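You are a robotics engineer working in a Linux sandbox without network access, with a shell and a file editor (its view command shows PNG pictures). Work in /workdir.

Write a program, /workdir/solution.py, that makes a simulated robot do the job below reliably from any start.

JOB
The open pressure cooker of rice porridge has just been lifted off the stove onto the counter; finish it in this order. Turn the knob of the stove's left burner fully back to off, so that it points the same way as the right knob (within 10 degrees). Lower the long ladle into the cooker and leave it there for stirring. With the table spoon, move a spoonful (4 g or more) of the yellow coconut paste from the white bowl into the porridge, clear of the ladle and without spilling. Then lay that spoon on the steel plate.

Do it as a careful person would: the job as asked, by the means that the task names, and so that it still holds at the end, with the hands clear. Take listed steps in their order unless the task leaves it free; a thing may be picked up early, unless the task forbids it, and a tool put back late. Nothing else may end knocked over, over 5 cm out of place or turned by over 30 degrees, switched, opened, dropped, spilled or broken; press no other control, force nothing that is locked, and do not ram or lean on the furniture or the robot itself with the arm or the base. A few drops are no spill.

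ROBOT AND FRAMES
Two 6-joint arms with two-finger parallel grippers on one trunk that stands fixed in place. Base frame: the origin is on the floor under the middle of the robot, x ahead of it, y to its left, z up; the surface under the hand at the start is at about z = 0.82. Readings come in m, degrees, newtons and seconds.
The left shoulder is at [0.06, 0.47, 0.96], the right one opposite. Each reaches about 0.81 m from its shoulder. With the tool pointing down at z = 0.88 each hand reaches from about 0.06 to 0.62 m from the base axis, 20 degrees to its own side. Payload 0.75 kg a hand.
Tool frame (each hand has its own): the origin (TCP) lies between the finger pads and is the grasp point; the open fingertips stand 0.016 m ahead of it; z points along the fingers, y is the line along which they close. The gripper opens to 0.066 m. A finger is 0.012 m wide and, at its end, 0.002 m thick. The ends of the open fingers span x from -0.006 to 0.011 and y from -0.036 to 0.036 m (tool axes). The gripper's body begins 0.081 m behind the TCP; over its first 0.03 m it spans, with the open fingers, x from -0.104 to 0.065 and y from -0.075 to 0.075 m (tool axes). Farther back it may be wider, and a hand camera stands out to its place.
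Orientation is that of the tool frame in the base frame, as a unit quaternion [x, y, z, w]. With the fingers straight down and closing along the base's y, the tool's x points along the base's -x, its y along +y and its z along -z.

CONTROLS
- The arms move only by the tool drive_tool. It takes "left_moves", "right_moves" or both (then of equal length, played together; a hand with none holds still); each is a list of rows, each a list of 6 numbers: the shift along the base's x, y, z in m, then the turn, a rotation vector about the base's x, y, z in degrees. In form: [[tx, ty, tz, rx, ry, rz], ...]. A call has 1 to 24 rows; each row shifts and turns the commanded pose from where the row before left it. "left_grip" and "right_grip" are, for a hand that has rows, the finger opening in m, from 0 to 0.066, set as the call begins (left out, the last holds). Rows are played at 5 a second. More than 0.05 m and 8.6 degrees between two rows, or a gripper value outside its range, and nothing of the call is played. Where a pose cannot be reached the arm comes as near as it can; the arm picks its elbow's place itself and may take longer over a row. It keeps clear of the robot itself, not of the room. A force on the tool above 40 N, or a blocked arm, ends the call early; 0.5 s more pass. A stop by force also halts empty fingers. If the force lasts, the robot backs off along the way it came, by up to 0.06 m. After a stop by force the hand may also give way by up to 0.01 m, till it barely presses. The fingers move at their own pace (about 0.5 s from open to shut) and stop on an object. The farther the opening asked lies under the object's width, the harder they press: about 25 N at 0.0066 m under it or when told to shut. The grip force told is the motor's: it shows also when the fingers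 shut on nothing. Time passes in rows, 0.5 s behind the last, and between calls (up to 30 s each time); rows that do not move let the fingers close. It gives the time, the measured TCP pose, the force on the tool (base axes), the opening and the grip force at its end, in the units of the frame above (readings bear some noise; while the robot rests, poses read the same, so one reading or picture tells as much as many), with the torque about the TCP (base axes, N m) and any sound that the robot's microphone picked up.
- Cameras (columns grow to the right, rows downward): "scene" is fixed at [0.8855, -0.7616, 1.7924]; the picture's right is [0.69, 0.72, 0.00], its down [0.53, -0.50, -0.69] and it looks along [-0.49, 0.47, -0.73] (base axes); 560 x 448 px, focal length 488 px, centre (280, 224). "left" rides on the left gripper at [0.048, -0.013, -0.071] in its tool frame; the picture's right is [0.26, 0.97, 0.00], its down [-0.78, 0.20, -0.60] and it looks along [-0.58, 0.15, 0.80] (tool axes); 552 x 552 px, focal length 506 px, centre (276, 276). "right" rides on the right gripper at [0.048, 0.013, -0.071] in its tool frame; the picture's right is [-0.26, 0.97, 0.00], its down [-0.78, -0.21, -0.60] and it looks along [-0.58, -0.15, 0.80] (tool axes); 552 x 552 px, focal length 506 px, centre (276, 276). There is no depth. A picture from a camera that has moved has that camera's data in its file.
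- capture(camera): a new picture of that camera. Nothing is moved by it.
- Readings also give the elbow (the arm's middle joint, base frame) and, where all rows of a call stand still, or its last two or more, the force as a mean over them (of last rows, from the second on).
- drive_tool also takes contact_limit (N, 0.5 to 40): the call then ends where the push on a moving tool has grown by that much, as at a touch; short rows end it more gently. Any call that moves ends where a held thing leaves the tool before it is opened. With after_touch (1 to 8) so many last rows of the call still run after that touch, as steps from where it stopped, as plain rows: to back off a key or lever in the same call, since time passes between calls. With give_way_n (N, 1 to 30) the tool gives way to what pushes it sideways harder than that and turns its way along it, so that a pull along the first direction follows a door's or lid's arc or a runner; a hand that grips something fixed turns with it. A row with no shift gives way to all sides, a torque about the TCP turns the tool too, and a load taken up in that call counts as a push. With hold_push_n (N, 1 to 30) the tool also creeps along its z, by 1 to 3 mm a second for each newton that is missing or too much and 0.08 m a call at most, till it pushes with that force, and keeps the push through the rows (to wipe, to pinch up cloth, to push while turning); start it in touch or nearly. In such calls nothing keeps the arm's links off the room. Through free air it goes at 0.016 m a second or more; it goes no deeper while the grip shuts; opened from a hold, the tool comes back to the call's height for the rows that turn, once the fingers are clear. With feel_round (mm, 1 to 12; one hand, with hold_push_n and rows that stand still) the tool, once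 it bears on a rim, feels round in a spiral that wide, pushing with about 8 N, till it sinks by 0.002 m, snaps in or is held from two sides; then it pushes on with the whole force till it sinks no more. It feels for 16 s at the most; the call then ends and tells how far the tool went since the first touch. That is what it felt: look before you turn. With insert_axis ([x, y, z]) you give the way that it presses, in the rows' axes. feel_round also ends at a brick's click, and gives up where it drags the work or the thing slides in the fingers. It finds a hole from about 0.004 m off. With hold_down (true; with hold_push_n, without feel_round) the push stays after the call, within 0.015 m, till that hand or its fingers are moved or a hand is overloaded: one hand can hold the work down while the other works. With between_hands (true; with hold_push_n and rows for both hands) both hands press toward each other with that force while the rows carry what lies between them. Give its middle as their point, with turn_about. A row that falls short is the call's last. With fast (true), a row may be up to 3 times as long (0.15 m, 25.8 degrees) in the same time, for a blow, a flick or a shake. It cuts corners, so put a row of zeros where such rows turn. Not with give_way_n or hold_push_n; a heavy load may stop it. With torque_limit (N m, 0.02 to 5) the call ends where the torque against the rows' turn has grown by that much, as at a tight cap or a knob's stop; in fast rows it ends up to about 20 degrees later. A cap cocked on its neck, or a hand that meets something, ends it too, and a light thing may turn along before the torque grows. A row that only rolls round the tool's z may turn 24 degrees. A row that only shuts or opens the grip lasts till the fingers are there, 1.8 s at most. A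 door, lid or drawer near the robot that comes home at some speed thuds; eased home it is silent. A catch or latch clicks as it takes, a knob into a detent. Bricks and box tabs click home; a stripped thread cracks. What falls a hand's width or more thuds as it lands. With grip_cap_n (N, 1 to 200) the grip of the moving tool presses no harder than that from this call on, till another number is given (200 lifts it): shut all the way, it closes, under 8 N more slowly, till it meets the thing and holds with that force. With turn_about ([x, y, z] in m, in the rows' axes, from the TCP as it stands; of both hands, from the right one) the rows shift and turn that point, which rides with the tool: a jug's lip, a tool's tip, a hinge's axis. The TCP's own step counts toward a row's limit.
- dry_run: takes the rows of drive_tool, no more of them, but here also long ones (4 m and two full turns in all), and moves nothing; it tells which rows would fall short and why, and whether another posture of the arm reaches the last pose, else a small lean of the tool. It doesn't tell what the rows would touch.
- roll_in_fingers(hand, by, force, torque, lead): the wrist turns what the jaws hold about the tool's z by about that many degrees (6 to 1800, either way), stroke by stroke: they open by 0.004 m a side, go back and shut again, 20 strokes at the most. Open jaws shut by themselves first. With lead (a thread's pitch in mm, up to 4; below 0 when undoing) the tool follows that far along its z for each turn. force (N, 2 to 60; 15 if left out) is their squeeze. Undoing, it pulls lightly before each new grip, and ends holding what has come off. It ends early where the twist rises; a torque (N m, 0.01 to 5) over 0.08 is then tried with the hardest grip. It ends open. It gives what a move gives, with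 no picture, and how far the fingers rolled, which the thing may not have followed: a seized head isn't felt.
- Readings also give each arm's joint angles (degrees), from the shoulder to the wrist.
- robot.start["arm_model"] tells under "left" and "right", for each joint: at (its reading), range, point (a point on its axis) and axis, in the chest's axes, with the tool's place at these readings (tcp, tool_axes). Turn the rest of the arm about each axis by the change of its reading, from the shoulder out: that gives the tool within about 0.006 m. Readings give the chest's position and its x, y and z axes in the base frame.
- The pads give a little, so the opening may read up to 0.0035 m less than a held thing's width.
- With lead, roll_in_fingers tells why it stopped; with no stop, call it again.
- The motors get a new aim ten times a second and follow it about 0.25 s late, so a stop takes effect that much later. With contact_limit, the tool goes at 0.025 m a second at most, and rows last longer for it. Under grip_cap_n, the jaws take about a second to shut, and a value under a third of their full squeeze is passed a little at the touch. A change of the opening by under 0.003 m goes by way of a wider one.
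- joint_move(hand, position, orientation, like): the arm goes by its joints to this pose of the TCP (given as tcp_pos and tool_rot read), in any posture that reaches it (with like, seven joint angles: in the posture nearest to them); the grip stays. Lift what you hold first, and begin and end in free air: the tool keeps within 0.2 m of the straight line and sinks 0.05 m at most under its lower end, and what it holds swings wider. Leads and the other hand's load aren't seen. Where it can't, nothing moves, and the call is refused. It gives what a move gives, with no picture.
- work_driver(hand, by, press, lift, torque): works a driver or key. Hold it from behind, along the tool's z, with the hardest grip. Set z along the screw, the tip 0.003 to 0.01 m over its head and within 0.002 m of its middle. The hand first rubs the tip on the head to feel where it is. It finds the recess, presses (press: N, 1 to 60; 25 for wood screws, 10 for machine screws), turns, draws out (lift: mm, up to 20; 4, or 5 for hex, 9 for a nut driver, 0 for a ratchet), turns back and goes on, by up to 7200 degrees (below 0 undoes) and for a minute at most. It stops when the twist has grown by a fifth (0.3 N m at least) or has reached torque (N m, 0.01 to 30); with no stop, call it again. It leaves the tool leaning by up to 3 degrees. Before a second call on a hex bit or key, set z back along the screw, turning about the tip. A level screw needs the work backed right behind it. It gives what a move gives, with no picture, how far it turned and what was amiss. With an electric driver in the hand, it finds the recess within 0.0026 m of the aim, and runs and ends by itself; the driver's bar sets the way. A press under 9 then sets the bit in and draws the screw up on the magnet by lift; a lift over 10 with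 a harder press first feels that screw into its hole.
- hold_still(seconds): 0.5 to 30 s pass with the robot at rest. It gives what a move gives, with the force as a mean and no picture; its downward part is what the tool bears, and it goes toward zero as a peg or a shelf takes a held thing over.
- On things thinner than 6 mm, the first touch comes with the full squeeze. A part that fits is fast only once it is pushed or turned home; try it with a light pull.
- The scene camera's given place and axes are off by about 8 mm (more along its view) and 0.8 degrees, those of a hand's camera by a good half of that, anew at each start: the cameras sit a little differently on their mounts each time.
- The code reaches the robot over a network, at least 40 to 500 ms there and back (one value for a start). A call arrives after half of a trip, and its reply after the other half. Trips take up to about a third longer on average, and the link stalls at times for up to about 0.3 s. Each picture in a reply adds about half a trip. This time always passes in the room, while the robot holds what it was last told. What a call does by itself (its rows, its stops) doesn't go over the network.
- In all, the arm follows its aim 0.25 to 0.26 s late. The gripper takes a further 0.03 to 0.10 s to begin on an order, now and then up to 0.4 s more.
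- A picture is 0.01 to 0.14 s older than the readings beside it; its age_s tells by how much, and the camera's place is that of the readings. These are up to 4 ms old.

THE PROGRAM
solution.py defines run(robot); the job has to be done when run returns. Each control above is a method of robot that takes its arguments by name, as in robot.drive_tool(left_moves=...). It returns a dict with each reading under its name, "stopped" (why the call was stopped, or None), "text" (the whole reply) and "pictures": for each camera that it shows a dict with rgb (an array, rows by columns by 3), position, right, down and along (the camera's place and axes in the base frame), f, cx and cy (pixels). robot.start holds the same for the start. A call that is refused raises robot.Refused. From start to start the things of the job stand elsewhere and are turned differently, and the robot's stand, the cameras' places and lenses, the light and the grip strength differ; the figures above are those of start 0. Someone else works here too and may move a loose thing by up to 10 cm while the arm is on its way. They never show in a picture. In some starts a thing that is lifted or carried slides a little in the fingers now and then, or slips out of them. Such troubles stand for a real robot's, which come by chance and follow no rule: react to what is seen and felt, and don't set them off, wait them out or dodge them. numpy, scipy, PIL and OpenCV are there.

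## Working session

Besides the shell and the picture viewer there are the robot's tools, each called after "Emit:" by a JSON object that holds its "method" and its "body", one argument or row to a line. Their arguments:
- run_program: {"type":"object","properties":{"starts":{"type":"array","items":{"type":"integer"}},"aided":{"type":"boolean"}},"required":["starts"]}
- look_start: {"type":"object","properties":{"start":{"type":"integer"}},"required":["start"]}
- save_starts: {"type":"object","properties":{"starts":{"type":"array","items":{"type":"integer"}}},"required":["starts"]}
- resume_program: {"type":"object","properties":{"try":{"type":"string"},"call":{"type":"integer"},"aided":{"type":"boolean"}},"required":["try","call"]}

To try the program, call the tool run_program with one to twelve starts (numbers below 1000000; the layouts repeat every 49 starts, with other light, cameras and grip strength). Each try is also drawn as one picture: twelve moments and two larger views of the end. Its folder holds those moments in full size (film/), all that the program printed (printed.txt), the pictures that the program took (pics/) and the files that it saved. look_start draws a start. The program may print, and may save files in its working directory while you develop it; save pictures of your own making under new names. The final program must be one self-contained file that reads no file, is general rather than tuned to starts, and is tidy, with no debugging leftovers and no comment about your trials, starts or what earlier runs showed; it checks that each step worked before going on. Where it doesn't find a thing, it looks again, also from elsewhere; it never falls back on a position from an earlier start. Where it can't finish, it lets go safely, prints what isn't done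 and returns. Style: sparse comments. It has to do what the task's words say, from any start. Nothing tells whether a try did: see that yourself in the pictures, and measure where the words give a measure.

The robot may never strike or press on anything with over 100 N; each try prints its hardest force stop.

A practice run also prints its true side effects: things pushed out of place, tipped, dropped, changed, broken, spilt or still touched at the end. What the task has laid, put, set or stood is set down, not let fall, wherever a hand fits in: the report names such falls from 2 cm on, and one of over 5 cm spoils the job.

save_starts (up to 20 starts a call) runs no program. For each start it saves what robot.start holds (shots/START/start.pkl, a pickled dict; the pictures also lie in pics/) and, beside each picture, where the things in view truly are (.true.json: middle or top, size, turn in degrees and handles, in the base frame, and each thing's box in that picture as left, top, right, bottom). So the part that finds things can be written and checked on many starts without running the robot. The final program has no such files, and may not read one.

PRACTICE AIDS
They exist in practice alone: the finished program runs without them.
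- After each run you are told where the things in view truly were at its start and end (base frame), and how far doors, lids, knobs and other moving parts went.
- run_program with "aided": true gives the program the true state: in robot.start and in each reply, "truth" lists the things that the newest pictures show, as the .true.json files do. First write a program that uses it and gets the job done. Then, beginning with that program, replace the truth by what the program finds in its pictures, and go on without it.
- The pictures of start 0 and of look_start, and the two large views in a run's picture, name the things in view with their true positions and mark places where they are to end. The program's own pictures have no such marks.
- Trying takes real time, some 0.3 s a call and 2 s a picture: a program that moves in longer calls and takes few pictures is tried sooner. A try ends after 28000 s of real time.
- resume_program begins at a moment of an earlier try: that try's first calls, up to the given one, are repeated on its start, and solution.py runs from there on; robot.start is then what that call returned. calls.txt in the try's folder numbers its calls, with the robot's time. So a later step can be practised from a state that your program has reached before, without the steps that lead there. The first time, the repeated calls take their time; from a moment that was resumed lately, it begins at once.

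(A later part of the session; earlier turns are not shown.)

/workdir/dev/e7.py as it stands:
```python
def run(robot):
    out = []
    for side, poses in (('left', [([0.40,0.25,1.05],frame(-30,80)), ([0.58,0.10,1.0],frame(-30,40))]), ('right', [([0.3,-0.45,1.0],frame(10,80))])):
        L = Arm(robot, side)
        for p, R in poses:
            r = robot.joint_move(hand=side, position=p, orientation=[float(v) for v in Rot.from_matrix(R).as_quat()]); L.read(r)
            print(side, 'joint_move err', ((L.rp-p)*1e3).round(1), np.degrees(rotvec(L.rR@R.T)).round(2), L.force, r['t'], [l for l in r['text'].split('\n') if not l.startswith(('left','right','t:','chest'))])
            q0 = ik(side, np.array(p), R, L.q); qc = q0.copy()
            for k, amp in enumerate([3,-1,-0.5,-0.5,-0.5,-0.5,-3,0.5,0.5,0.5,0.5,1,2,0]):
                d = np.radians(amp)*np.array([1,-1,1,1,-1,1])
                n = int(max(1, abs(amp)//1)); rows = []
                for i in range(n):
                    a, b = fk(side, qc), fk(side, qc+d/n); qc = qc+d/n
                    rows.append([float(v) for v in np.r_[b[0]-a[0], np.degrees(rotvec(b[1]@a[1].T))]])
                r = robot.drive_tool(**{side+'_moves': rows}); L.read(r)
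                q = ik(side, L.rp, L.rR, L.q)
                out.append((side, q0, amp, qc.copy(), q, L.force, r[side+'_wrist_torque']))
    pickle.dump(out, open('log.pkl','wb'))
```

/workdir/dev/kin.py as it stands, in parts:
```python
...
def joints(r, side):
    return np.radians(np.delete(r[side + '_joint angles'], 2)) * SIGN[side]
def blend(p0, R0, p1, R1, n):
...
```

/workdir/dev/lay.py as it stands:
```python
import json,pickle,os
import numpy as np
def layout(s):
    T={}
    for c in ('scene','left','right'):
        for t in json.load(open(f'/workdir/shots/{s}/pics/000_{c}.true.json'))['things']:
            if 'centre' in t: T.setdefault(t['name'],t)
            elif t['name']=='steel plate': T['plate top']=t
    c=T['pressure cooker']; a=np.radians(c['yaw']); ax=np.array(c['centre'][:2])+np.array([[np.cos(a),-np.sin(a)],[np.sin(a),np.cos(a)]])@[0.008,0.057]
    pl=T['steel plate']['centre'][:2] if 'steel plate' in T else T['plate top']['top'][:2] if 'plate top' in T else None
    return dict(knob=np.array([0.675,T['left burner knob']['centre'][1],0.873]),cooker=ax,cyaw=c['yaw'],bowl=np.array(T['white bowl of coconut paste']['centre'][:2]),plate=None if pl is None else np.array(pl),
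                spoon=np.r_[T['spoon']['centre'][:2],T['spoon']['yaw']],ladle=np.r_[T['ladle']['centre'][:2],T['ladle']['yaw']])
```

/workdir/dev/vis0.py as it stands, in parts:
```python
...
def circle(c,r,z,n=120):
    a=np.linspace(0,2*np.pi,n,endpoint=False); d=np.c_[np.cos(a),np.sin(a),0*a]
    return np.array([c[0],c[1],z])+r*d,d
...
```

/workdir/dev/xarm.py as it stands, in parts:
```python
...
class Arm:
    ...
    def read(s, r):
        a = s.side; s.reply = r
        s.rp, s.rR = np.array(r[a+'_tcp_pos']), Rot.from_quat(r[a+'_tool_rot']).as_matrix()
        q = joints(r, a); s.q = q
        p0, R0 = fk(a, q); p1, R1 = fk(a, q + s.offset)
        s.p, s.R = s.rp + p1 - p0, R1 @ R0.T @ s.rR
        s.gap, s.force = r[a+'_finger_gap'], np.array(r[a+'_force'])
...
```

```bash
mkdir -p /workdir/src; cd /workdir/src; cat > 1_kin.py <<'E'
"""Turn the left burner off, put the ladle in the cooker, add a spoonful of paste, lay the spoon on the plate."""
import itertools

import cv2
import numpy as np
from scipy.ndimage import map_coordinates
from scipy.spatial.transform import Rotation

COUNTER = 0.82
UP = np.array([0.0, 0.0, 1.0])
MM, DEG = 1e-3, np.pi / 180
OPEN = 0.066


class Trouble(Exception):
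    """A step cannot be finished."""


# ---------------------------------------------------------------- geometry

def rx(a):
    c, s = np.cos(a), np.sin(a)
    return np.array([[1, 0, 0], [0, c, -s], [0, s, c]])


def ry(a):
    c, s = np.cos(a), np.sin(a)
    return np.array([[c, 0, s], [0, 1, 0], [-s, 0, c]])


def rz(a):
    c, s = np.cos(a), np.sin(a)
    return np.array([[c, -s, 0], [s, c, 0], [0, 0, 1]])


def turn(w):
    return Rotation.from_rotvec(w).as_matrix()


def rotvec(R):
    return Rotation.from_matrix(R).as_rotvec()


def norm(v):
    return np.linalg.norm(v, axis=-1)


class Pose:
    def __init__(self, p=(0, 0, 0), R=np.eye(3)):
        self.p, self.R = np.array(p, float), R

    def __matmul__(self, other):
        if isinstance(other, Pose):
            return Pose(self.p + self.R @ other.p, self.R @ other.R)
        return self.p + np.asarray(other) @ self.R.T

    def __add__(self, shift):
        return Pose(self.p + shift, self.R)

    @property
    def inverse(self):
        return Pose(-self.R.T @ self.p, self.R.T)

    @property
    def heading(self):
        return np.arctan2(self.R[1, 0], self.R[0, 0]) / DEG

    def nudged(self, x):
        return Pose(self.p + x[:3], turn(x[3:]) @ self.R)

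    def to(self, other):
        return np.r_[other.p - self.p, rotvec(other.R @ self.R.T)]


def lying(p, heading, dip=0.0, roll=0.0):
    """Pose of a thing whose x runs along the heading, dipped below level and rolled about itself."""
    return Pose(p, rz(heading * DEG) @ ry(dip * DEG) @ rx(roll * DEG))


def pointing(heading, dip, roll=0.0):
    """Tool axes with the fingers along the heading, dipped below level, and the camera underneath."""
    return rz(heading * DEG) @ ry((90 + dip) * DEG) @ rz(roll * DEG)


# ---------------------------------------------------------------- arm kinematics

UPPER, UPPER_SKEW, FORE, HAND = 0.3059, 11.23 * DEG, 0.30, 0.1998
LIMITS = np.array([[-170, 170], [-100, 68], [30, 172], [-170, 170], [6, 122], [-170, 170]]) * DEG
SHOULDER = {'left': np.array([0.06, 0.47, 0.96]), 'right': np.array([0.06, -0.47, 0.96])}
SIGN = {'left': np.array([-1, 1, 1, -1, 1, -1]), 'right': np.ones(6)}
MOUNT = {'left': Pose([0.048, -0.0127, -0.071], turn(np.array([-31.19, -23.97, 72.45]) * DEG)),
         'right': Pose([0.048, 0.0127, -0.071], turn(np.array([-25.67, -33.40, 100.81]) * DEG))}
TIP = np.array([0.003, 0.0, 0.016])


def chain(side, q):
    """Tool pose, and a point on each joint's axis and that axis."""
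    waist = rz(q[0])
    elbow = SHOULDER[side] + waist @ ry(q[1] + UPPER_SKEW)[:, 2] * UPPER
    fore = waist @ ry(q[1] + q[2]) @ rz(q[3])
    wrist = elbow + fore[:, 2] * FORE
    R = fore @ ry(q[4]) @ rz(q[5])
    points = np.array([SHOULDER[side], SHOULDER[side], elbow, wrist, wrist, wrist])
    axes = np.array([UP, waist[:, 1], waist[:, 1], fore[:, 2], fore[:, 1], R[:, 2]])
    return Pose(wrist + R[:, 2] * HAND, R), points, axes


def forward(side, q):
    return chain(side, q)[0]


def solve_joints(side, tool):
    """Joint angles for a tool pose, or None where it is out of range."""
    w = tool.p - tool.R[:, 2] * HAND - SHOULDER[side]
    c = (w @ w - UPPER ** 2 - FORE ** 2) / (2 * UPPER * FORE)
    if abs(c) > 1:
        return None
    bend = np.arccos(c)
    waist = np.arctan2(w[1], w[0])
    shoulder = np.arccos(w[2] / norm(w)) - np.arctan2(FORE * np.sin(bend), UPPER + FORE * c) - UPPER_SKEW
    M = (rz(waist) @ ry(shoulder + bend + UPPER_SKEW)).T @ tool.R
    q = np.array([waist, shoulder, bend + UPPER_SKEW, np.arctan2(M[1, 2], M[0, 2]),
                  np.arccos(np.clip(M[2, 2], -1, 1)), np.arctan2(M[2, 1], -M[2, 0])])
    return q if (q > LIMITS[:, 0]).all() and (q < LIMITS[:, 1]).all() else None


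def shoulder_load(side, q):
    tool, points, _ = chain(side, q)
    out = (np.array([points[2], points[3], tool.p]) - SHOULDER[side]) @ [np.cos(q[0]), np.sin(q[0]), 0]
    return out @ [8.3, 8.8, 4.4]


def trailing(side, q, sliding):
    """How far the soft joints stay behind their command, by gravity and by friction."""
    load = shoulder_load(side, q)
    sag = np.array([0, -0.17 * load, -0.4, 0, -0.25, 0])
    friction = np.array([0.14, 0.3 + 0.115 * abs(load), 0.55, 0.2, 0.3, 0.15])
    return (sag + 0.85 * friction * sliding) * DEG


E
cat > 2_see.py <<'E'
# ---------------------------------------------------------------- outlines

class Shape:
    """An outline that runs anticlockwise seen from above. Polarity 1: brighter inside, -1: darker, 0: either.

    With a wall angle (degrees from level), only that part of a rim counts whose outer wall is hidden."""

    def __init__(self, lines, spacing, polarity=0, wall=None):
        points, tangents = [], []
        for line in lines:
            line = np.asarray(line, float)
            run = np.r_[0, np.cumsum(norm(np.diff(line, axis=0)))]
            at = np.arange(spacing / 2, run[-1], spacing)
            part = np.searchsorted(run, at) - 1
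            along = (line[part + 1] - line[part]) / np.diff(run)[part, None]
            points.append(line[part] + along * (at - run[part])[:, None])
            tangents.append(along)
        self.points, self.tangents, self.polarity = np.vstack(points), np.vstack(tangents), polarity
        self.outward = np.cross(self.tangents, UP)
        self.wall = None if wall is None else self.outward * np.sin(wall * DEG) - UP * np.cos(wall * DEG)


def ring(radius, start=0, end=360):
    a = np.linspace(start, end, 181) * DEG
    return np.c_[np.cos(a), np.sin(a), 0 * a] * radius


def finger_edges(gap):
    edge = np.array([[14.2, 18.6, -20], [8, 0, 16], [-2.3, -0.2, 15.4], [-20.4, 5, -35]]) * MM + [0, gap / 2, 0]
    return [edge, edge * [1, -1, 1]]


RIM_RADIUS = {'bowl': 0.066, 'plate': 0.104, 'cooker': 0.09}
HEIGHT = {'bowl': 0.879, 'plate': 0.84, 'cooker': 0.96, 'knob': 0.873}
SHAPES = {'bowl': Shape([ring(RIM_RADIUS['bowl'])], 0.003, 1, wall=66),
          'plate': Shape([ring(RIM_RADIUS['plate'])], 0.005, 1, wall=50),
          'cooker': Shape([ring(RIM_RADIUS['cooker'])], 0.004, -1)}


# ---------------------------------------------------------------- pictures

class View:
    def __init__(self, picture, pose=None):
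        self.rgb = np.asarray(picture['rgb'], np.float32)
        axes = np.array([picture['right'], picture['down'], picture['along']], float).T
        self.pose = pose or Pose(picture['position'], Rotation.from_matrix(axes).as_matrix())
        self.f, self.centre = picture['f'], np.array([picture['cx'], picture['cy']]) - 0.5
        self.grey = cv2.GaussianBlur(self.rgb.mean(2), (0, 0), 1.0)
        self.free = np.zeros(self.grey.shape, np.float32)
        self.free[3:-3, 3:-3] = 1

    def project(self, points):
        c = (np.asarray(points) - self.pose.p) @ self.pose.R
        return c[..., :2] / np.maximum(c[..., 2:], 1e-3) * self.f + self.centre

    def on_plane(self, uv, point, normal=UP):
        uv = (np.asarray(uv, float) - self.centre) / self.f
        ray = np.concatenate([uv, np.ones(uv.shape[:-1] + (1,))], -1) @ self.pose.R.T
        return self.pose.p + ray * ((point - self.pose.p) @ normal / (ray @ normal))[..., None]

    def sample(self, image, uv):
        return map_coordinates(image, [uv[..., 1], uv[..., 0]], order=1, mode='nearest')

    def colours(self, points):
        """Colours at those of the points that are in sight."""
        uv = self.project(points)
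        uv = np.rint(uv[self.sample(self.free, uv) > 0.99]).astype(int)
        return self.rgb[uv[:, 1], uv[:, 0]]

    def hide_fingers(self, tool, gap):
        covered = np.zeros(self.grey.shape, np.uint8)
        for edge in finger_edges(gap):
            a, b, c, d = self.project(tool @ edge)
            far = [b + (a - b) / norm(a - b) * 900, c + (d - c) / norm(d - c) * 900]
            cv2.fillPoly(covered, [np.int32([far[0], b, c, far[1], far[0] + far[1] - b])], 1)
        self.free *= 1 - cv2.dilate(covered, np.ones((9, 9), np.uint8))

    def trace(self, shape, pose):
        """The outline's pixels, their outward normals, and which of them are in sight."""
        points = pose @ shape.points
        uv = self.project(points)
        along = self.project(points + shape.tangents @ pose.R.T * 1e-4) - uv
        normal = np.c_[-along[:, 1], along[:, 0]] / np.maximum(norm(along), 1e-9)[:, None]
        seen = self.sample(self.free, uv) > 0.99
        if shape.wall is not None:
            seen &= ((self.pose.p - points) * (shape.wall @ pose.R.T)).sum(1) < 0.05 * norm(self.pose.p - points)
        return uv, normal, seen

    def edges(self, uv, normal, reach, polarity):
        """Offset and relative strength of the best edge across each outline pixel."""
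        steps = np.arange(-reach - 1, reach + 1.01, 0.25)
        across = uv[:, None] + normal[:, None] * steps[:, None]
        side = np.c_[-normal[:, 1], normal[:, 0]][:, None] * 1.5
        value = sum(self.sample(self.grey, across + k * side) for k in (-1, 0, 1)) / 3
        drop = (value[:, :-8] - value[:, 8:]) * (self.sample(self.free, across[:, 4:-4]) > 0.99)
        drop = drop * polarity if polarity else np.abs(drop)
        best = (drop * (1 - 0.4 * (steps[4:-4] / reach) ** 2)).argmax(1)
        rows = np.arange(len(uv))
        return steps[4:-4][best], drop[rows, best] / (value[rows, best + 4] + 30)

    def flatten(self, image, origin, cell, size):
        """The picture laid onto a plane: columns along the origin's x, rows along its y."""
        camera = self.pose.inverse @ origin
        lens = np.array([[self.f, 0, self.centre[0]], [0, self.f, self.centre[1]], [0, 0, 1]])
        warp = lens @ np.c_[camera.R[:, :2] * cell, camera.p]
        return cv2.warpPerspective(image, warp, tuple(size), flags=cv2.INTER_LINEAR | cv2.WARP_INVERSE_MAP)


def spread(shift, tilt, spin=None):
    """Standard deviations of a pose from mm and degrees."""
    return np.r_[np.broadcast_to(shift, 3) * MM, np.array([tilt, tilt, tilt if spin is None else spin]) * DEG]


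def align(view, points, targets, normals, pose, guess, doubt, noise=0.7):
    """Robust fit of a pose to pixel targets, held near a guess. Gives the pose, its information and the misses."""
    prior = np.linalg.inv(doubt) if doubt.ndim == 2 else np.diag(doubt ** -2.0)
    for softness in (3, 2, 1.2, 1):
        world = pose @ points
        c = view.pose.inverse @ world
        miss = ((targets - view.project(world)) * normals).sum(1)
        push = np.c_[normals, -(normals * c[:, :2]).sum(1) / c[:, 2]] * view.f / c[:, 2:] @ view.pose.R.T
        J = np.c_[push, np.cross(world - pose.p, push)]
        weight = min(1, 25 / max(len(points), 1)) / (noise ** 2 + (miss / softness) ** 2)
        information = J.T @ (J * weight[:, None])
        pose = pose.nudged(np.linalg.solve(information + prior, J.T @ (weight * miss) + prior @ pose.to(guess)))
    return pose, information, miss


def fit(view, shape, guess, doubt, reaches=(12, 7, 4, 2.5), faint=0.12):
    """Pull an outline onto the picture's edges. The pose carries its information, support and visible share."""
    pose, information = guess, np.zeros((6, 6))
    for reach in reaches:
        uv, normal, seen = view.trace(shape, pose)
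        offset, strength = view.edges(uv, normal, reach, shape.polarity)
        use = seen & (strength > faint)
        targets = uv + normal * offset[:, None]
        pose, information, miss = align(view, shape.points[use], targets[use], normal[use], pose, guess, doubt,
                                        max(0.7, reach / 4))
    pose.information, pose.share = information, seen.mean()
    pose.support = (np.abs(miss) < 1.5).sum() / max(seen.sum(), 1)
    return pose


def search(view, shape, height, headings=(0,), count=4, cell=0.002, least=0.3):
    """The most promising places for an outline lying level at this height."""
    grid = np.stack(np.meshgrid(np.arange(0.1, 0.76, 0.02), np.arange(-0.9, 0.9, 0.02), height), -1).reshape(-1, 3)
    grid = grid[view.sample(view.free, view.project(grid)) > 0.5]
    if not len(grid):
        return []
    corner = grid.min(0) - [0.06, 0.06, 0]
    size = np.ceil((grid.max(0) + 0.06 - corner)[:2] / cell).astype(int)
    origin = Pose(corner - [cell / 4, cell / 4, 0])
    flat = cv2.GaussianBlur(view.flatten(np.log(view.grey + 30), origin, cell / 2, size * 2), (0, 0), 0.8)
    free = cv2.erode(view.flatten(view.free, origin, cell / 2, size * 2), np.ones((7, 7), np.uint8)) > 0.99
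    gradient = (cv2.Sobel(flat, -1, 1, 0) + 1j * cv2.Sobel(flat, -1, 0, 1)) * free / 8
    strength = np.abs(gradient) + 1e-9
    order = 1 if shape.polarity else 2
    field = (gradient / strength) ** order * strength ** 2 / (strength ** 2 + (25 * cell) ** 2)
    layers = [cv2.GaussianBlur(cv2.resize(np.float32(part), tuple(size), interpolation=cv2.INTER_AREA), (0, 0), 1.2)
              for part in (field.real, field.imag, free)]
    sight = grid.mean(0) - view.pose.p
    best, best_heading = np.full(size[::-1], -1.0), np.zeros(size[::-1])
    for heading in headings:
        points, outward = shape.points @ rz(heading * DEG).T, shape.outward @ rz(heading * DEG).T
        cells = np.rint((points - points[:, 2:] * sight / sight[2])[:, :2] / cell).astype(int)
        low = np.minimum(cells.min(0), 0)
        wanted = ((outward[:, 0] + 1j * outward[:, 1]) * (-shape.polarity or 1)) ** order
        sums = []
        for layer, values in zip(layers, (wanted.real, wanted.imag, 1)):
            kernel = np.zeros((np.maximum(cells.max(0), 0) - low + 1)[::-1], np.float32)
            np.add.at(kernel, tuple((cells - low).T[::-1]), values / len(cells))
            sums.append(cv2.filter2D(layer, -1, kernel, anchor=tuple(-low), borderType=cv2.BORDER_CONSTANT))
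        score = (sums[0] + sums[1]) / np.sqrt(np.maximum(sums[2], least))
        best_heading[score > best] = heading
        best = np.maximum(best, score)
    found = []
    for _ in range(count):
        row, column = np.unravel_index(best.argmax(), best.shape)
        found.append(lying(corner + [column * cell, row * cell, 0], best_heading[row, column]))
        cv2.circle(best, (int(column), int(row)), int(0.015 / cell), -1, -1)
    return found


def find_mount(picture, side, gap):
    """The hand camera's true place on the tool, from where it sees the fingers."""
    nominal = MOUNT[side]
    view = View(picture, nominal)
    shape = Shape([edge - nominal.p for edge in finger_edges(gap)], 0.0012)
    level = cv2.GaussianBlur(np.log(view.rgb + 20), (0, 0), 1.3)
    field = ((cv2.Sobel(level, -1, 1, 0) + 1j * cv2.Sobel(level, -1, 0, 1)) ** 2).sum(2) / 64
    field /= np.abs(field) + 0.02 * np.sqrt(np.abs(field)) + 1e-9
    field = np.pad(cv2.GaussianBlur(np.dstack([field.real, field.imag]), (0, 0), 2.0), ((1, 1), (1, 1), (0, 0)))
    normal = view.trace(shape, Pose(nominal.p))[1] @ [1, 1j]
    wanted = np.c_[(normal ** 2).real, (normal ** 2).imag][::2]
    steps = np.arange(-16, 16.1, 1) * MM
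    shifts = np.stack(np.meshgrid(steps, steps, steps[::2]), -1).reshape(-1, 3) + nominal.p
    uv = np.clip(np.rint(view.project(shape.points[::2] + shifts[:, None])).astype(int) + 1, 0, len(field) - 1)
    inside = ((uv > 0) & (uv < len(field) - 1)).all(-1).sum(1)
    score = (field[uv[..., 1], uv[..., 0]] * wanted).sum((1, 2)) / np.sqrt(inside + 1)
    fingers = fit(view, shape, Pose(shifts[score.argmax()]), spread(3, 0.3), (6, 4, 2.5), faint=0.025)
    mount = Pose(nominal.p) @ fingers.inverse @ nominal
    mount.support = fingers.support
    return mount


def is_yellow(rgb):
    r, g, b = np.moveaxis(rgb, -1, 0)
    return (np.minimum(r, g) - b > 0.16 * g + 8) & (g > 0.72 * r) & (g > 70)


def looks_like(view, name, pose):
    inside = view.colours(pose @ np.vstack([ring(RIM_RADIUS[name] * k) for k in (0.2, 0.45, 0.7)]))
    if len(inside) < 40:
        return False
    r, g, b = np.median(inside, 0)
    if name == 'bowl':
        return is_yellow(inside).mean() > 0.15
    return r > 1.12 * g and r > 1.15 * b if name == 'cooker' else g > 60 and b > 0.7 * r


def find_rim(view, name, doubt):
    found = [fit(view, SHAPES[name], guess, doubt) for guess in search(view, SHAPES[name], HEIGHT[name], cell=0.004)]
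    found = [pose for pose in found if pose.support > 0.6 and pose.share > 0.3 and looks_like(view, name, pose)]
    return max(found, key=lambda pose: pose.support * np.sqrt(pose.share), default=None)


E
cd /workdir/dev; cat > load.py <<'E'
import glob,sys,pickle,json,time
sys.path.insert(0,'/workdir/dev')
for _f in sorted(glob.glob('/workdir/src/[0-8]*.py')): exec(compile(open(_f).read(),_f,'exec'))
from lay import layout
np.set_printoptions(precision=2,suppress=True,linewidth=190)
def start(i): return pickle.load(open(f'/workdir/shots/{i}/start.pkl','rb'))
def joints(r,side): return np.radians(np.delete(r[side+'_joint angles'],2))*SIGN[side]
def canvas(v,g=0.7): return np.ascontiguousarray((255*(v.rgb/255.)**g).astype(np.uint8))
def draw(im,v,shape,pose,col=(0,255,0),r=1):
    uv,n,seen=v.trace(shape,pose)
    for p,s in zip(uv,seen):
        if abs(p).max()<3000: cv2.circle(im,tuple(np.int32(p+.5).tolist()),r,col if s else (255,0,0),-1)
def label(im,t): cv2.putText(im,str(t),(4,16),0,0.55,(0,255,255),2); return im
def sheet(ims,cols=4,size=480,out='/workdir/dev/m0.png'):
    ims=[cv2.resize(i,(size,int(size*ims[0].shape[0]/ims[0].shape[1])),interpolation=cv2.INTER_AREA if i.shape[1]>size else cv2.INTER_CUBIC) for i in ims]; ims+=[ims[0]*0]*(-len(ims)%cols)
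    cv2.imwrite(out,np.vstack([np.hstack(ims[i:i+cols]) for i in range(0,len(ims),cols)])[...,::-1])
E
cat > t1.py <<'E'
exec(open('/workdir/dev/load.py').read())
bad=[];M=[];T=0
for i in range(40):
    st=start(i); L=layout(i); o=f'{i:2d}'
    for side in ('left','right','scene'):
        t=time.time()
        if side!='scene':
            m=find_mount(st['pictures'][side],side,st[side+'_finger_gap']); M.append(np.r_[MOUNT[side].to(m)/spread(1,1),m.support,time.time()-t]); tool=forward(side,joints(st,side))
            v=View(st['pictures'][side],tool@m); v.hide_fingers(tool,st[side+'_finger_gap'])
        else: v=View(st['pictures'][side])
        o+=' | '+side[0]
        for name in {'left':('bowl','plate'),'right':('cooker',),'scene':('bowl','cooker','plate')}[side]:
            t=time.time(); p=find_rim(v,name,spread([30,30,12],2.5)); T+=time.time()-t
            o+=f" {name[0]} "+('-' if p is None else f"{'?' if L[name] is None else round(norm(p.p[:2]-L[name])*1e3)},{(p.p[2]-HEIGHT[name])*1e3:.0f} ({p.support:.2f} {p.share:.1f})")
    print(o)
M=np.array(M); print(M.mean(0),M.std(0),M.min(0),M[[8,9,10,11]],T/240)
E
python3 t1.py
```

```text
 0 | l b - p 13,6 (1.00 0.5) | r c - | s b 21,14 (1.00 0.7) c 13,1 (0.88 1.0) p 26,17 (1.00 0.8)
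 1 | l b 28,23 (0.98 0.8) p - | r c - | s b 16,19 (1.00 1.0) c 18,11 (0.84 1.0) p 19,23 (1.00 1.0)
 2 | l b 20,2 (1.00 0.8) p 19,-1 (1.00 0.6) | r c - | s b 9,8 (1.00 1.0) c 16,-0 (0.94 1.0) p 4,16 (1.00 1.0)
 3 | l b 11,5 (1.00 0.8) p 15,8 (1.00 0.4) | r c 8,-1 (0.98 1.0) | s b 8,1 (1.00 1.0) c - p 7,5 (1.00 0.8)
 4 | l b 25,2 (0.88 0.8) p 19,1 (1.00 0.4) | r c - | s b 29,-14 (1.00 0.8) c - p 41,-12 (1.00 1.0)
 5 | l b 17,-4 (0.80 1.0) p 22,-0 (1.00 0.4) | r c 10,-1 (0.96 1.0) | s b 17,1 (1.00 0.7) c - p 27,7 (1.00 0.9)
 6 | l b 14,-7 (0.80 1.0) p 458,-7 (0.93 0.5) | r c 10,-3 (0.94 1.0) | s b 20,-0 (1.00 0.7) c - p 25,1 (0.92 0.9)
 7 | l b 11,-0 (0.92 1.0) p 480,-5 (1.00 0.5) | r c 15,8 (0.94 0.7) | s b 21,-8 (1.00 0.7) c - p 19,2 (1.00 0.9)
 8 | l b 7,2 (0.99 0.9) p - | r c 23,9 (0.84 0.7) | s b 11,15 (1.00 0.8) c 2,-3 (0.97 1.0) p 12,13 (0.98 1.0)
 9 | l b 21,8 (1.00 1.0) p - | r c 18,-1 (0.99 1.0) | s b 10,10 (0.99 0.8) c 8,-6 (0.99 1.0) p 15,17 (1.00 1.0)
10 | l b 12,-6 (1.00 0.8) p 458,-7 (1.00 0.5) | r c 6,-5 (0.92 0.8) | s b 12,-4 (1.00 1.0) c - p 7,-6 (0.81 0.9)
11 | l b 20,14 (0.96 1.0) p - | r c - | s b 7,14 (0.99 0.8) c 6,4 (1.00 1.0) p 12,23 (1.00 1.0)
12 | l b 17,2 (1.00 1.0) p 27,4 (1.00 0.4) | r c 23,-3 (0.91 1.0) | s b 7,4 (1.00 0.8) c 11,-7 (0.93 1.0) p 9,9 (0.93 0.9)
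13 | l b 9,-1 (1.00 0.9) p 467,-23 (0.91 0.7) | r c - | s b 19,-5 (1.00 1.0) c - p 16,-0 (1.00 1.0)
14 | l b 10,6 (1.00 0.8) p 19,9 (1.00 0.4) | r c 18,-2 (0.73 0.8) | s b 16,-7 (0.99 0.9) c - p 16,-8 (0.95 0.9)
15 | l b 18,12 (0.97 0.9) p - | r c 12,-3 (1.00 1.0) | s b 11,6 (1.00 0.7) c - p 14,12 (0.97 0.8)
16 | l b 16,-5 (0.99 0.9) p 464,-26 (0.90 0.7) | r c - | s b 3,-0 (0.99 0.8) c 9,-8 (0.89 1.0) p 2,6 (1.00 0.8)
17 | l b 25,7 (1.00 0.9) p 17,14 (1.00 0.5) | r c 9,-1 (1.00 0.8) | s b 12,7 (1.00 0.7) c 8,0 (0.93 1.0) p 19,13 (1.00 0.8)
18 | l b 9,4 (1.00 0.9) p - | r c 19,-4 (0.99 1.0) | s b 15,7 (1.00 0.8) c 9,-3 (0.99 1.0) p 21,15 (1.00 1.0)
19 | l b 19,-7 (1.00 0.9) p - | r c 5,7 (0.98 0.9) | s b 24,-3 (0.99 0.7) c - p 34,-4 (1.00 0.7)
20 | l b 15,-5 (1.00 0.9) p 468,-28 (0.86 0.7) | r c - | s b 3,10 (1.00 1.0) c - p 6,13 (1.00 1.0)
21 | l b 37,-18 (0.91 0.9) p 37,-15 (1.00 0.5) | r c 19,-1 (0.84 1.0) | s b 12,-8 (1.00 0.7) c - p 20,-9 (1.00 0.8)
22 | l b 18,-2 (0.97 0.8) p - | r c 29,17 (0.78 0.7) | s b 9,3 (1.00 1.0) c - p 8,12 (1.00 1.0)
23 | l b 19,12 (0.96 1.0) p - | r c 25,-4 (0.84 1.0) | s b 16,-3 (1.00 0.7) c - p 23,-2 (0.91 0.8)
24 | l b 5,-6 (1.00 1.0) p 11,-0 (1.00 0.3) | r c - | s b 19,5 (1.00 0.8) c 20,-8 (0.87 1.0) p 21,7 (0.96 1.0)
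25 | l b 27,-7 (0.75 1.0) p 482,-48 (0.90 0.7) | r c 7,-0 (0.88 0.8) | s b 15,-5 (1.00 0.8) c - p 16,-4 (1.00 1.0)
26 | l b 26,5 (1.00 0.8) p - | r c - | s b 12,-2 (1.00 0.8) c - p 8,5 (0.94 0.9)
27 | l b 30,12 (1.00 0.8) p - | r c - | s b 8,8 (1.00 1.0) c 17,-10 (0.89 1.0) p 5,12 (1.00 1.0)
28 | l b - p - | r c 13,-1 (0.84 0.9) | s b 13,-2 (1.00 0.8) c - p 14,3 (1.00 0.8)
29 | l b - p - | r c 13,-3 (0.98 1.0) | s b 2,13 (1.00 0.8) c 24,-11 (0.94 1.0) p 5,16 (1.00 1.0)
30 | l b 16,-0 (0.77 1.0) p 22,3 (1.00 0.3) | r c 11,-5 (0.91 0.7) | s b 9,16 (1.00 0.7) c 3,4 (0.96 1.0) p 15,19 (1.00 0.8)
31 | l b 16,10 (1.00 0.7) p 25,10 (1.00 0.3) | r c 23,-1 (0.91 1.0) | s b 16,-4 (1.00 0.8) c - p 25,1 (1.00 1.0)
32 | l b 15,2 (1.00 0.8) p - | r c 8,0 (0.89 0.8) | s b 12,-8 (1.00 1.0) c - p 9,-4 (1.00 0.9)
33 | l b 14,4 (0.92 0.9) p 18,13 (1.00 0.5) | r c 21,-3 (0.62 0.9) | s b 24,-10 (1.00 1.0) c - p 22,-3 (1.00 1.0)
34 | l b 15,9 (0.98 0.9) p - | r c 10,-4 (0.91 1.0) | s b 19,4 (1.00 1.0) c - p 20,16 (0.98 1.0)
35 | l b 5,5 (1.00 0.9) p - | r c 10,-3 (0.99 1.0) | s b 9,13 (1.00 1.0) c 22,-4 (0.86 1.0) p 4,12 (0.98 1.0)
36 | l b 18,-3 (1.00 0.8) p - | r c 2,10 (0.96 0.9) | s b 13,1 (0.97 0.9) c - p 23,7 (1.00 1.0)
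37 | l b 26,10 (1.00 0.8) p - | r c - | s b 15,-1 (1.00 1.0) c - p 13,3 (1.00 0.8)
38 | l b 8,-3 (1.00 0.9) p 14,2 (1.00 0.5) | r c 14,-1 (0.91 0.7) | s b 19,-5 (1.00 1.0) c - p 16,3 (1.00 1.0)
39 | l b - p - | r c - | s b 17,4 (1.00 0.8) c 8,-5 (1.00 1.0) p 28,10 (1.00 0.9)
[-0.66 -0.29  0.67  0.   -0.11 -0.    0.89  0.16] [4.1  3.17 5.26 0.18 0.13 0.26 0.08 0.02] [-11.9   -7.71 -10.35  -0.37  -0.4   -0.59   0.59   0.14] [[ 3.3  -3.53 -2.86 -0.16 -0.32 -0.1   0.96  0.14]
 [-0.38 -0.44 -1.54 -0.2  -0.26  0.35  0.86  0.15]
 [-7.17  4.86  2.05  0.11  0.03 -0.18  0.74  0.16]
 [-8.7   0.31  6.26 -0.3  -0.18  0.27  0.98  0.15]] 0.044450804591178894
```

```bash
cd /workdir/dev; cat > t2.py <<'E'
exec(open('/workdir/dev/load.py').read())
ims=[]
for i,side in [(0,'right'),(1,'right'),(2,'right'),(4,'right'),(11,'right'),(3,'scene'),(4,'scene'),(5,'scene'),(6,'scene'),(7,'scene')]:
    st=start(i); L=layout(i)
    if side!='scene':
        m=find_mount(st['pictures'][side],side,st[side+'_finger_gap']); tool=forward(side,joints(st,side))
        v=View(st['pictures'][side],tool@m); v.hide_fingers(tool,st[side+'_finger_gap'])
    else: v=View(st['pictures'][side])
    im=canvas(v,0.9); k=1
    for g in search(v,SHAPES['cooker'],0.96,cell=0.004):
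        p=fit(v,SHAPES['cooker'],g,spread([30,30,12],2.5)); ins=v.colours(p@np.vstack([ring(0.09*k) for k in (0.2,0.45,0.7)]))
        print(i,side,round(norm(g.p[:2]-L['cooker'])*1e3),round(norm(p.p[:2]-L['cooker'])*1e3),round(p.support,2),round(p.share,2),np.median(ins,0) if len(ins) else '')
        if norm(g.p[:2]-L['cooker'])<0.05: draw(im,v,SHAPES['cooker'],p,r=0 if side=='scene' else 1)
    c=np.int32(v.project(np.r_[L['cooker'],0.96])); h=70 if side=='scene' else 190
    ims.append(np.pad(im,((h,h),(h,h),(0,0)))[max(c[1],0):c[1]+2*h,max(c[0],0):c[0]+2*h])
sheet(ims,5,390)
E
python3 t2.py | awk '$3<60'
```

```text
1 right 48 42 0.28 1.0 [73. 54. 52.]
```

View /workdir/dev/m0.png

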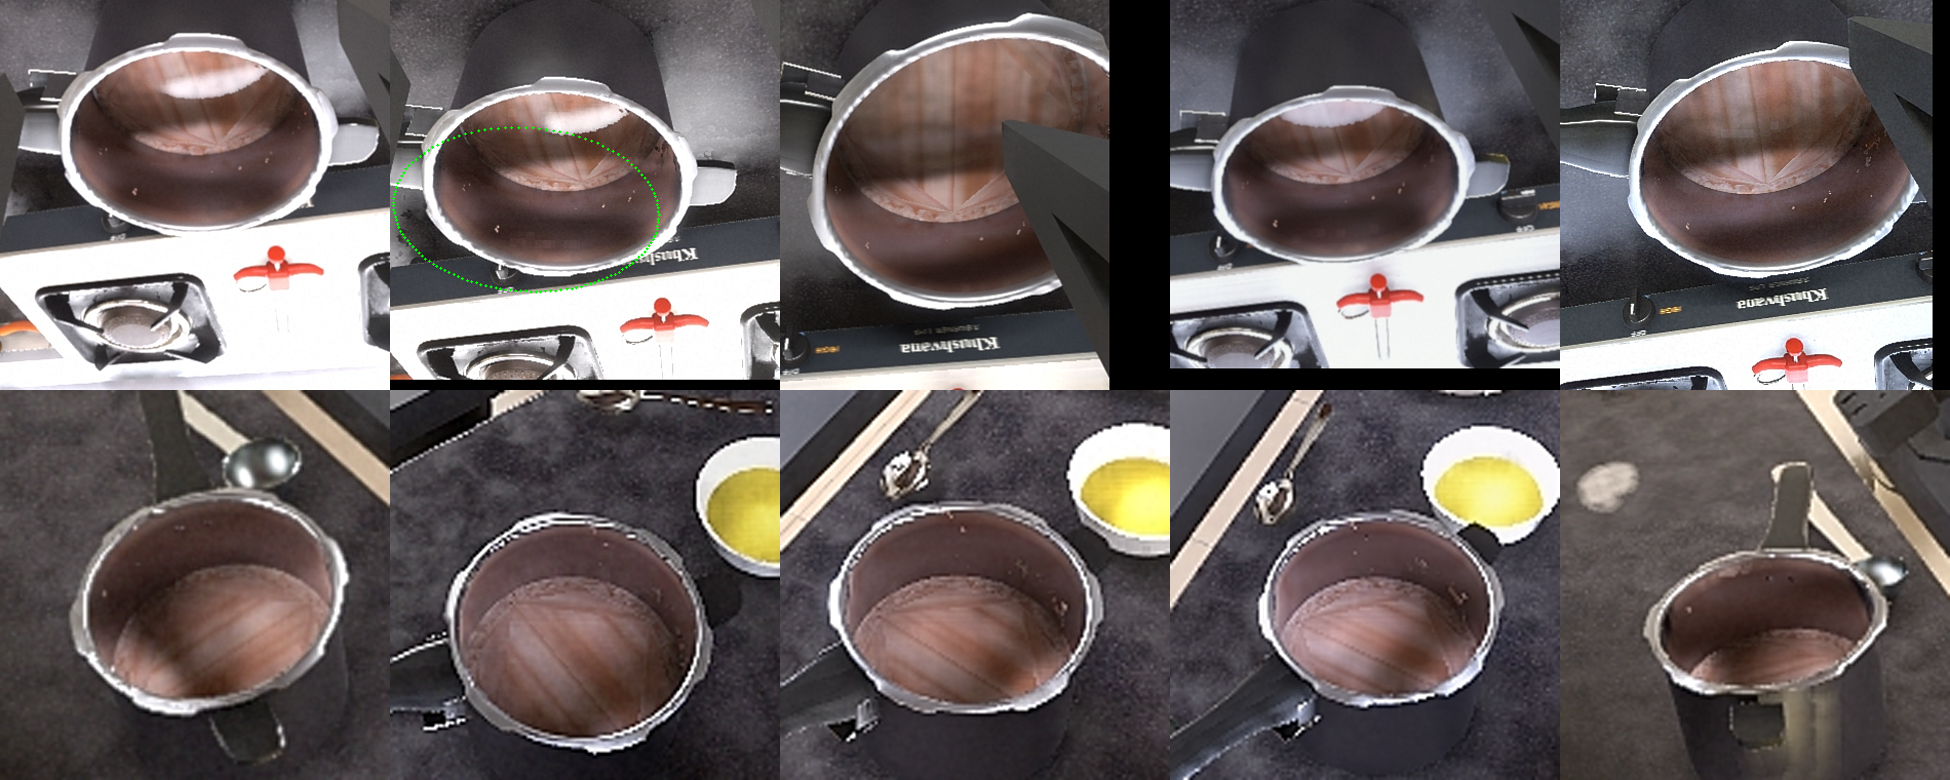

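```bash
cd /workdir/src; python3 - <<'E'
s=open('2_see.py').read()
s=s.replace("""    strength = np.abs(gradient) + 1e-9
    order = 1 if shape.polarity else 2
    field = (gradient / strength) ** order * strength ** 2 / (strength ** 2 + (25 * cell) ** 2)
""","""    field = gradient ** 2 / (np.abs(gradient) ** 2 + (25 * cell) ** 2)
""")
s=s.replace("wanted = ((outward[:, 0] + 1j * outward[:, 1]) * (-shape.polarity or 1)) ** order","wanted = (outward[:, 0] + 1j * outward[:, 1]) ** 2")
s=s.replace("""    fingers = fit(view, shape, Pose(shifts[score.argmax()]), spread(3, 0.3), (6, 4, 2.5), faint=0.025)
""","""    found = []
    for _ in range(8):
        shift = shifts[score.argmax()]
        score[norm(shifts - shift) < 0.003] = -1
        found.append(fit(view, shape, Pose(shift), spread(3, 0.3), (8, 5, 3, 2.5), faint=0.025))
    fingers = max(found, key=lambda pose: pose.support)
""")
open('2_see.py','w').write(s)
E
cd ../dev; python3 t1.py | cut -c1-175
```

```text
 0 | l b - p 13,6 (1.00 0.5) | r c 16,-25 (0.77 1.0) | s b 21,14 (1.00 0.7) c 13,1 (0.88 1.0) p 26,17 (1.00 0.8)
 1 | l b 28,23 (0.98 0.8) p - | r c 20,-6 (0.95 1.0) | s b 16,19 (1.00 1.0) c 18,11 (0.84 1.0) p 19,23 (1.00 1.0)
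 2 | l b 20,2 (1.00 0.8) p 19,-1 (1.00 0.6) | r c 2,-5 (0.89 0.7) | s b 9,8 (1.00 1.0) c 16,-0 (0.94 1.0) p 4,16 (1.00 1.0)
 3 | l b 11,5 (1.00 0.8) p 15,8 (1.00 0.4) | r c 8,-1 (0.98 1.0) | s b 8,1 (1.00 1.0) c 8,-14 (0.91 1.0) p 7,5 (1.00 0.8)
 4 | l b 25,2 (0.88 0.8) p 19,0 (1.00 0.4) | r c 21,-11 (0.89 1.0) | s b 29,-14 (1.00 0.8) c 19,-23 (1.00 1.0) p 41,-12 (1.00 1.0)
 5 | l b 18,-0 (0.83 1.0) p 21,2 (1.00 0.4) | r c 10,-1 (0.96 1.0) | s b 17,1 (1.00 0.7) c 13,-7 (1.00 1.0) p 27,7 (1.00 0.9)
 6 | l b 14,-6 (0.99 1.0) p 458,-7 (0.93 0.5) | r c 10,-3 (0.94 1.0) | s b 20,-1 (1.00 0.7) c 13,-11 (0.90 1.0) p 428,34 (0.92 1.0)
 7 | l b 11,-0 (0.94 1.0) p 480,-5 (1.00 0.5) | r c 15,8 (0.94 0.7) | s b 21,-8 (1.00 0.7) c 4,-30 (0.93 1.0) p 19,2 (1.00 0.9)
 8 | l b 7,2 (0.99 0.9) p - | r c 11,-5 (1.00 0.8) | s b 11,15 (1.00 0.8) c 2,-3 (0.97 1.0) p 12,13 (0.98 1.0)
 9 | l b 21,8 (1.00 1.0) p - | r c 18,-1 (0.99 1.0) | s b 10,9 (0.99 0.8) c 8,-6 (0.99 1.0) p 15,17 (1.00 1.0)
10 | l b 12,-6 (1.00 0.8) p 459,-8 (1.00 0.5) | r c 6,-5 (0.91 0.8) | s b 12,-4 (1.00 1.0) c 10,-19 (0.89 1.0) p 7,-6 (0.81 0.9)
11 | l b 20,14 (0.96 1.0) p - | r c 14,-5 (1.00 0.8) | s b 7,14 (0.99 0.8) c 6,4 (1.00 1.0) p 12,23 (1.00 1.0)
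12 | l b 17,2 (1.00 1.0) p 27,4 (1.00 0.4) | r c 23,-3 (0.91 1.0) | s b 7,4 (1.00 0.8) c 12,-7 (0.93 1.0) p 9,9 (0.93 0.9)
13 | l b 9,-1 (1.00 0.9) p 467,-23 (0.91 0.7) | r c 7,-7 (0.92 1.0) | s b 19,-5 (1.00 1.0) c 15,-17 (0.93 1.0) p 16,-0 (1.00 1.0)
14 | l b 10,6 (1.00 0.8) p 19,9 (1.00 0.4) | r c 6,-10 (0.95 0.8) | s b 16,-7 (0.99 0.9) c 19,-27 (0.88 1.0) p 16,-8 (0.95 0.9)
15 | l b 18,12 (0.97 0.9) p - | r c 12,-3 (1.00 1.0) | s b 11,6 (1.00 0.7) c 22,-10 (0.93 1.0) p 14,12 (0.97 0.8)
16 | l b 16,-5 (0.99 0.9) p 464,-27 (0.91 0.7) | r c 5,-6 (0.98 0.7) | s b 3,-0 (0.99 0.8) c 9,-7 (0.89 1.0) p 2,6 (1.00 0.8)
17 | l b 25,7 (1.00 0.8) p 17,14 (1.00 0.5) | r c 9,-2 (0.99 0.8) | s b 12,7 (1.00 0.7) c 8,0 (0.93 1.0) p 19,13 (1.00 0.8)
18 | l b 9,4 (1.00 0.9) p - | r c 19,-4 (1.00 1.0) | s b 15,7 (1.00 0.8) c 9,-3 (0.99 1.0) p 21,15 (1.00 1.0)
19 | l b 18,6 (1.00 0.9) p - | r c 8,-7 (0.99 1.0) | s b 24,-3 (0.99 0.7) c 13,-12 (0.84 1.0) p 34,-4 (1.00 0.7)
20 | l b 15,-5 (1.00 0.9) p 467,-28 (0.90 0.7) | r c 5,-10 (0.97 0.8) | s b 3,10 (1.00 1.0) c 8,-6 (0.91 1.0) p 6,13 (1.00 1.0)
21 | l b 37,-18 (0.90 0.9) p 37,-15 (1.00 0.5) | r c 18,-1 (0.89 1.0) | s b 12,-8 (1.00 0.7) c 7,-22 (0.94 1.0) p 446,31 (0.89 1.0)
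22 | l b 18,-2 (0.97 0.8) p 514,-27 (0.90 0.7) | r c 11,-3 (0.98 0.7) | s b 9,3 (1.00 1.0) c 7,-4 (0.91 1.0) p 8,12 (1.00 1.0)
23 | l b 19,12 (0.97 1.0) p - | r c 25,-4 (0.93 1.0) | s b 16,-3 (1.00 0.7) c 9,-12 (0.90 1.0) p 24,-2 (0.90 0.8)
24 | l b 2,1 (0.99 1.0) p 4,5 (1.00 0.3) | r c 7,-2 (1.00 0.6) | s b 19,5 (1.00 0.8) c 20,-8 (0.87 1.0) p 21,7 (0.96 1.0)
25 | l b 27,-7 (0.75 1.0) p 482,-47 (0.90 0.7) | r c 7,-0 (0.91 0.8) | s b 15,-5 (1.00 0.8) c 6,-24 (0.89 1.0) p 16,-4 (1.00 1.0)
26 | l b 26,4 (1.00 0.8) p - | r c 12,-11 (1.00 1.0) | s b 12,-2 (1.00 0.8) c 4,-18 (0.87 1.0) p 8,5 (0.94 0.9)
27 | l b 32,5 (1.00 0.8) p 466,7 (0.91 0.6) | r c 6,-8 (1.00 1.0) | s b 8,8 (1.00 1.0) c 17,-9 (0.89 1.0) p 5,12 (1.00 1.0)
28 | l b - p - | r c 13,-1 (0.96 0.9) | s b 13,-2 (1.00 0.8) c 8,-21 (0.92 1.0) p 14,3 (1.00 0.8)
29 | l b - p - | r c 13,-3 (0.98 1.0) | s b 2,13 (1.00 0.8) c 23,-10 (0.94 1.0) p 5,16 (1.00 1.0)
30 | l b 16,0 (0.89 1.0) p 22,3 (1.00 0.3) | r c 11,-5 (0.92 0.7) | s b 9,16 (1.00 0.7) c 3,4 (0.96 1.0) p 15,19 (1.00 0.8)
31 | l b 16,10 (1.00 0.7) p 25,10 (1.00 0.3) | r c 23,-1 (0.94 1.0) | s b 16,-4 (1.00 0.8) c 15,-20 (0.92 1.0) p 25,1 (1.00 1.0)
32 | l b 15,2 (1.00 0.8) p - | r c 8,0 (0.90 0.8) | s b 12,-8 (1.00 1.0) c 11,-19 (0.93 1.0) p 9,-4 (1.00 0.9)
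33 | l b 14,4 (0.93 0.9) p 18,13 (1.00 0.5) | r c 8,-12 (0.93 1.0) | s b 24,-10 (1.00 1.0) c 24,-16 (0.85 1.0) p 22,-3 (1.00 1.0)
34 | l b 15,9 (0.98 0.9) p - | r c 10,-4 (0.91 1.0) | s b 19,4 (1.00 1.0) c 19,-3 (0.94 1.0) p 20,16 (0.98 1.0)
35 | l b 5,5 (1.00 0.9) p - | r c 10,-3 (0.99 1.0) | s b 9,13 (1.00 1.0) c 22,-4 (0.86 1.0) p 4,12 (0.98 1.0)
36 | l b 18,-3 (1.00 0.8) p - | r c 9,-4 (0.97 1.0) | s b 13,1 (0.97 0.9) c 7,-8 (1.00 1.0) p 23,7 (1.00 1.0)
37 | l b 26,10 (1.00 0.8) p - | r c 8,-3 (0.98 1.0) | s b 15,-1 (1.00 1.0) c 15,-13 (0.92 1.0) p 13,3 (1.00 0.8)
38 | l b 8,-3 (0.96 1.0) p 14,2 (1.00 0.5) | r c 14,-1 (0.91 0.7) | s b 19,-5 (1.00 1.0) c 19,-18 (0.92 1.0) p 16,3 (1.00 1.0)
39 | l b - p 501,2 (0.86 0.5) | r c 20,-17 (0.95 1.0) | s b 17,4 (1.00 0.8) c 8,-5 (1.00 1.0) p 28,10 (1.00 0.9)
[-0.67 -0.33  0.5   0.01 -0.12 -0.02  0.91  0.21] [3.94 3.12 4.97 0.2  0.14 0.26 0.04 0.02] [-10.91  -7.72 -10.4   -0.38  -0.39  -0.66   0.81   0.18] [[ 3.3  -3.53 -2.86 -0.16
 [-0.38 -0.45 -1.54 -0.21 -0.26  0.35  0.86  0.21]
 [-6.17  2.97 -1.93  0.19  0.08 -0.66  0.9   0.21]
 [-8.7   0.31  6.25 -0.3  -0.18  0.27  0.98  0.21]] 0.03841179311275482
```

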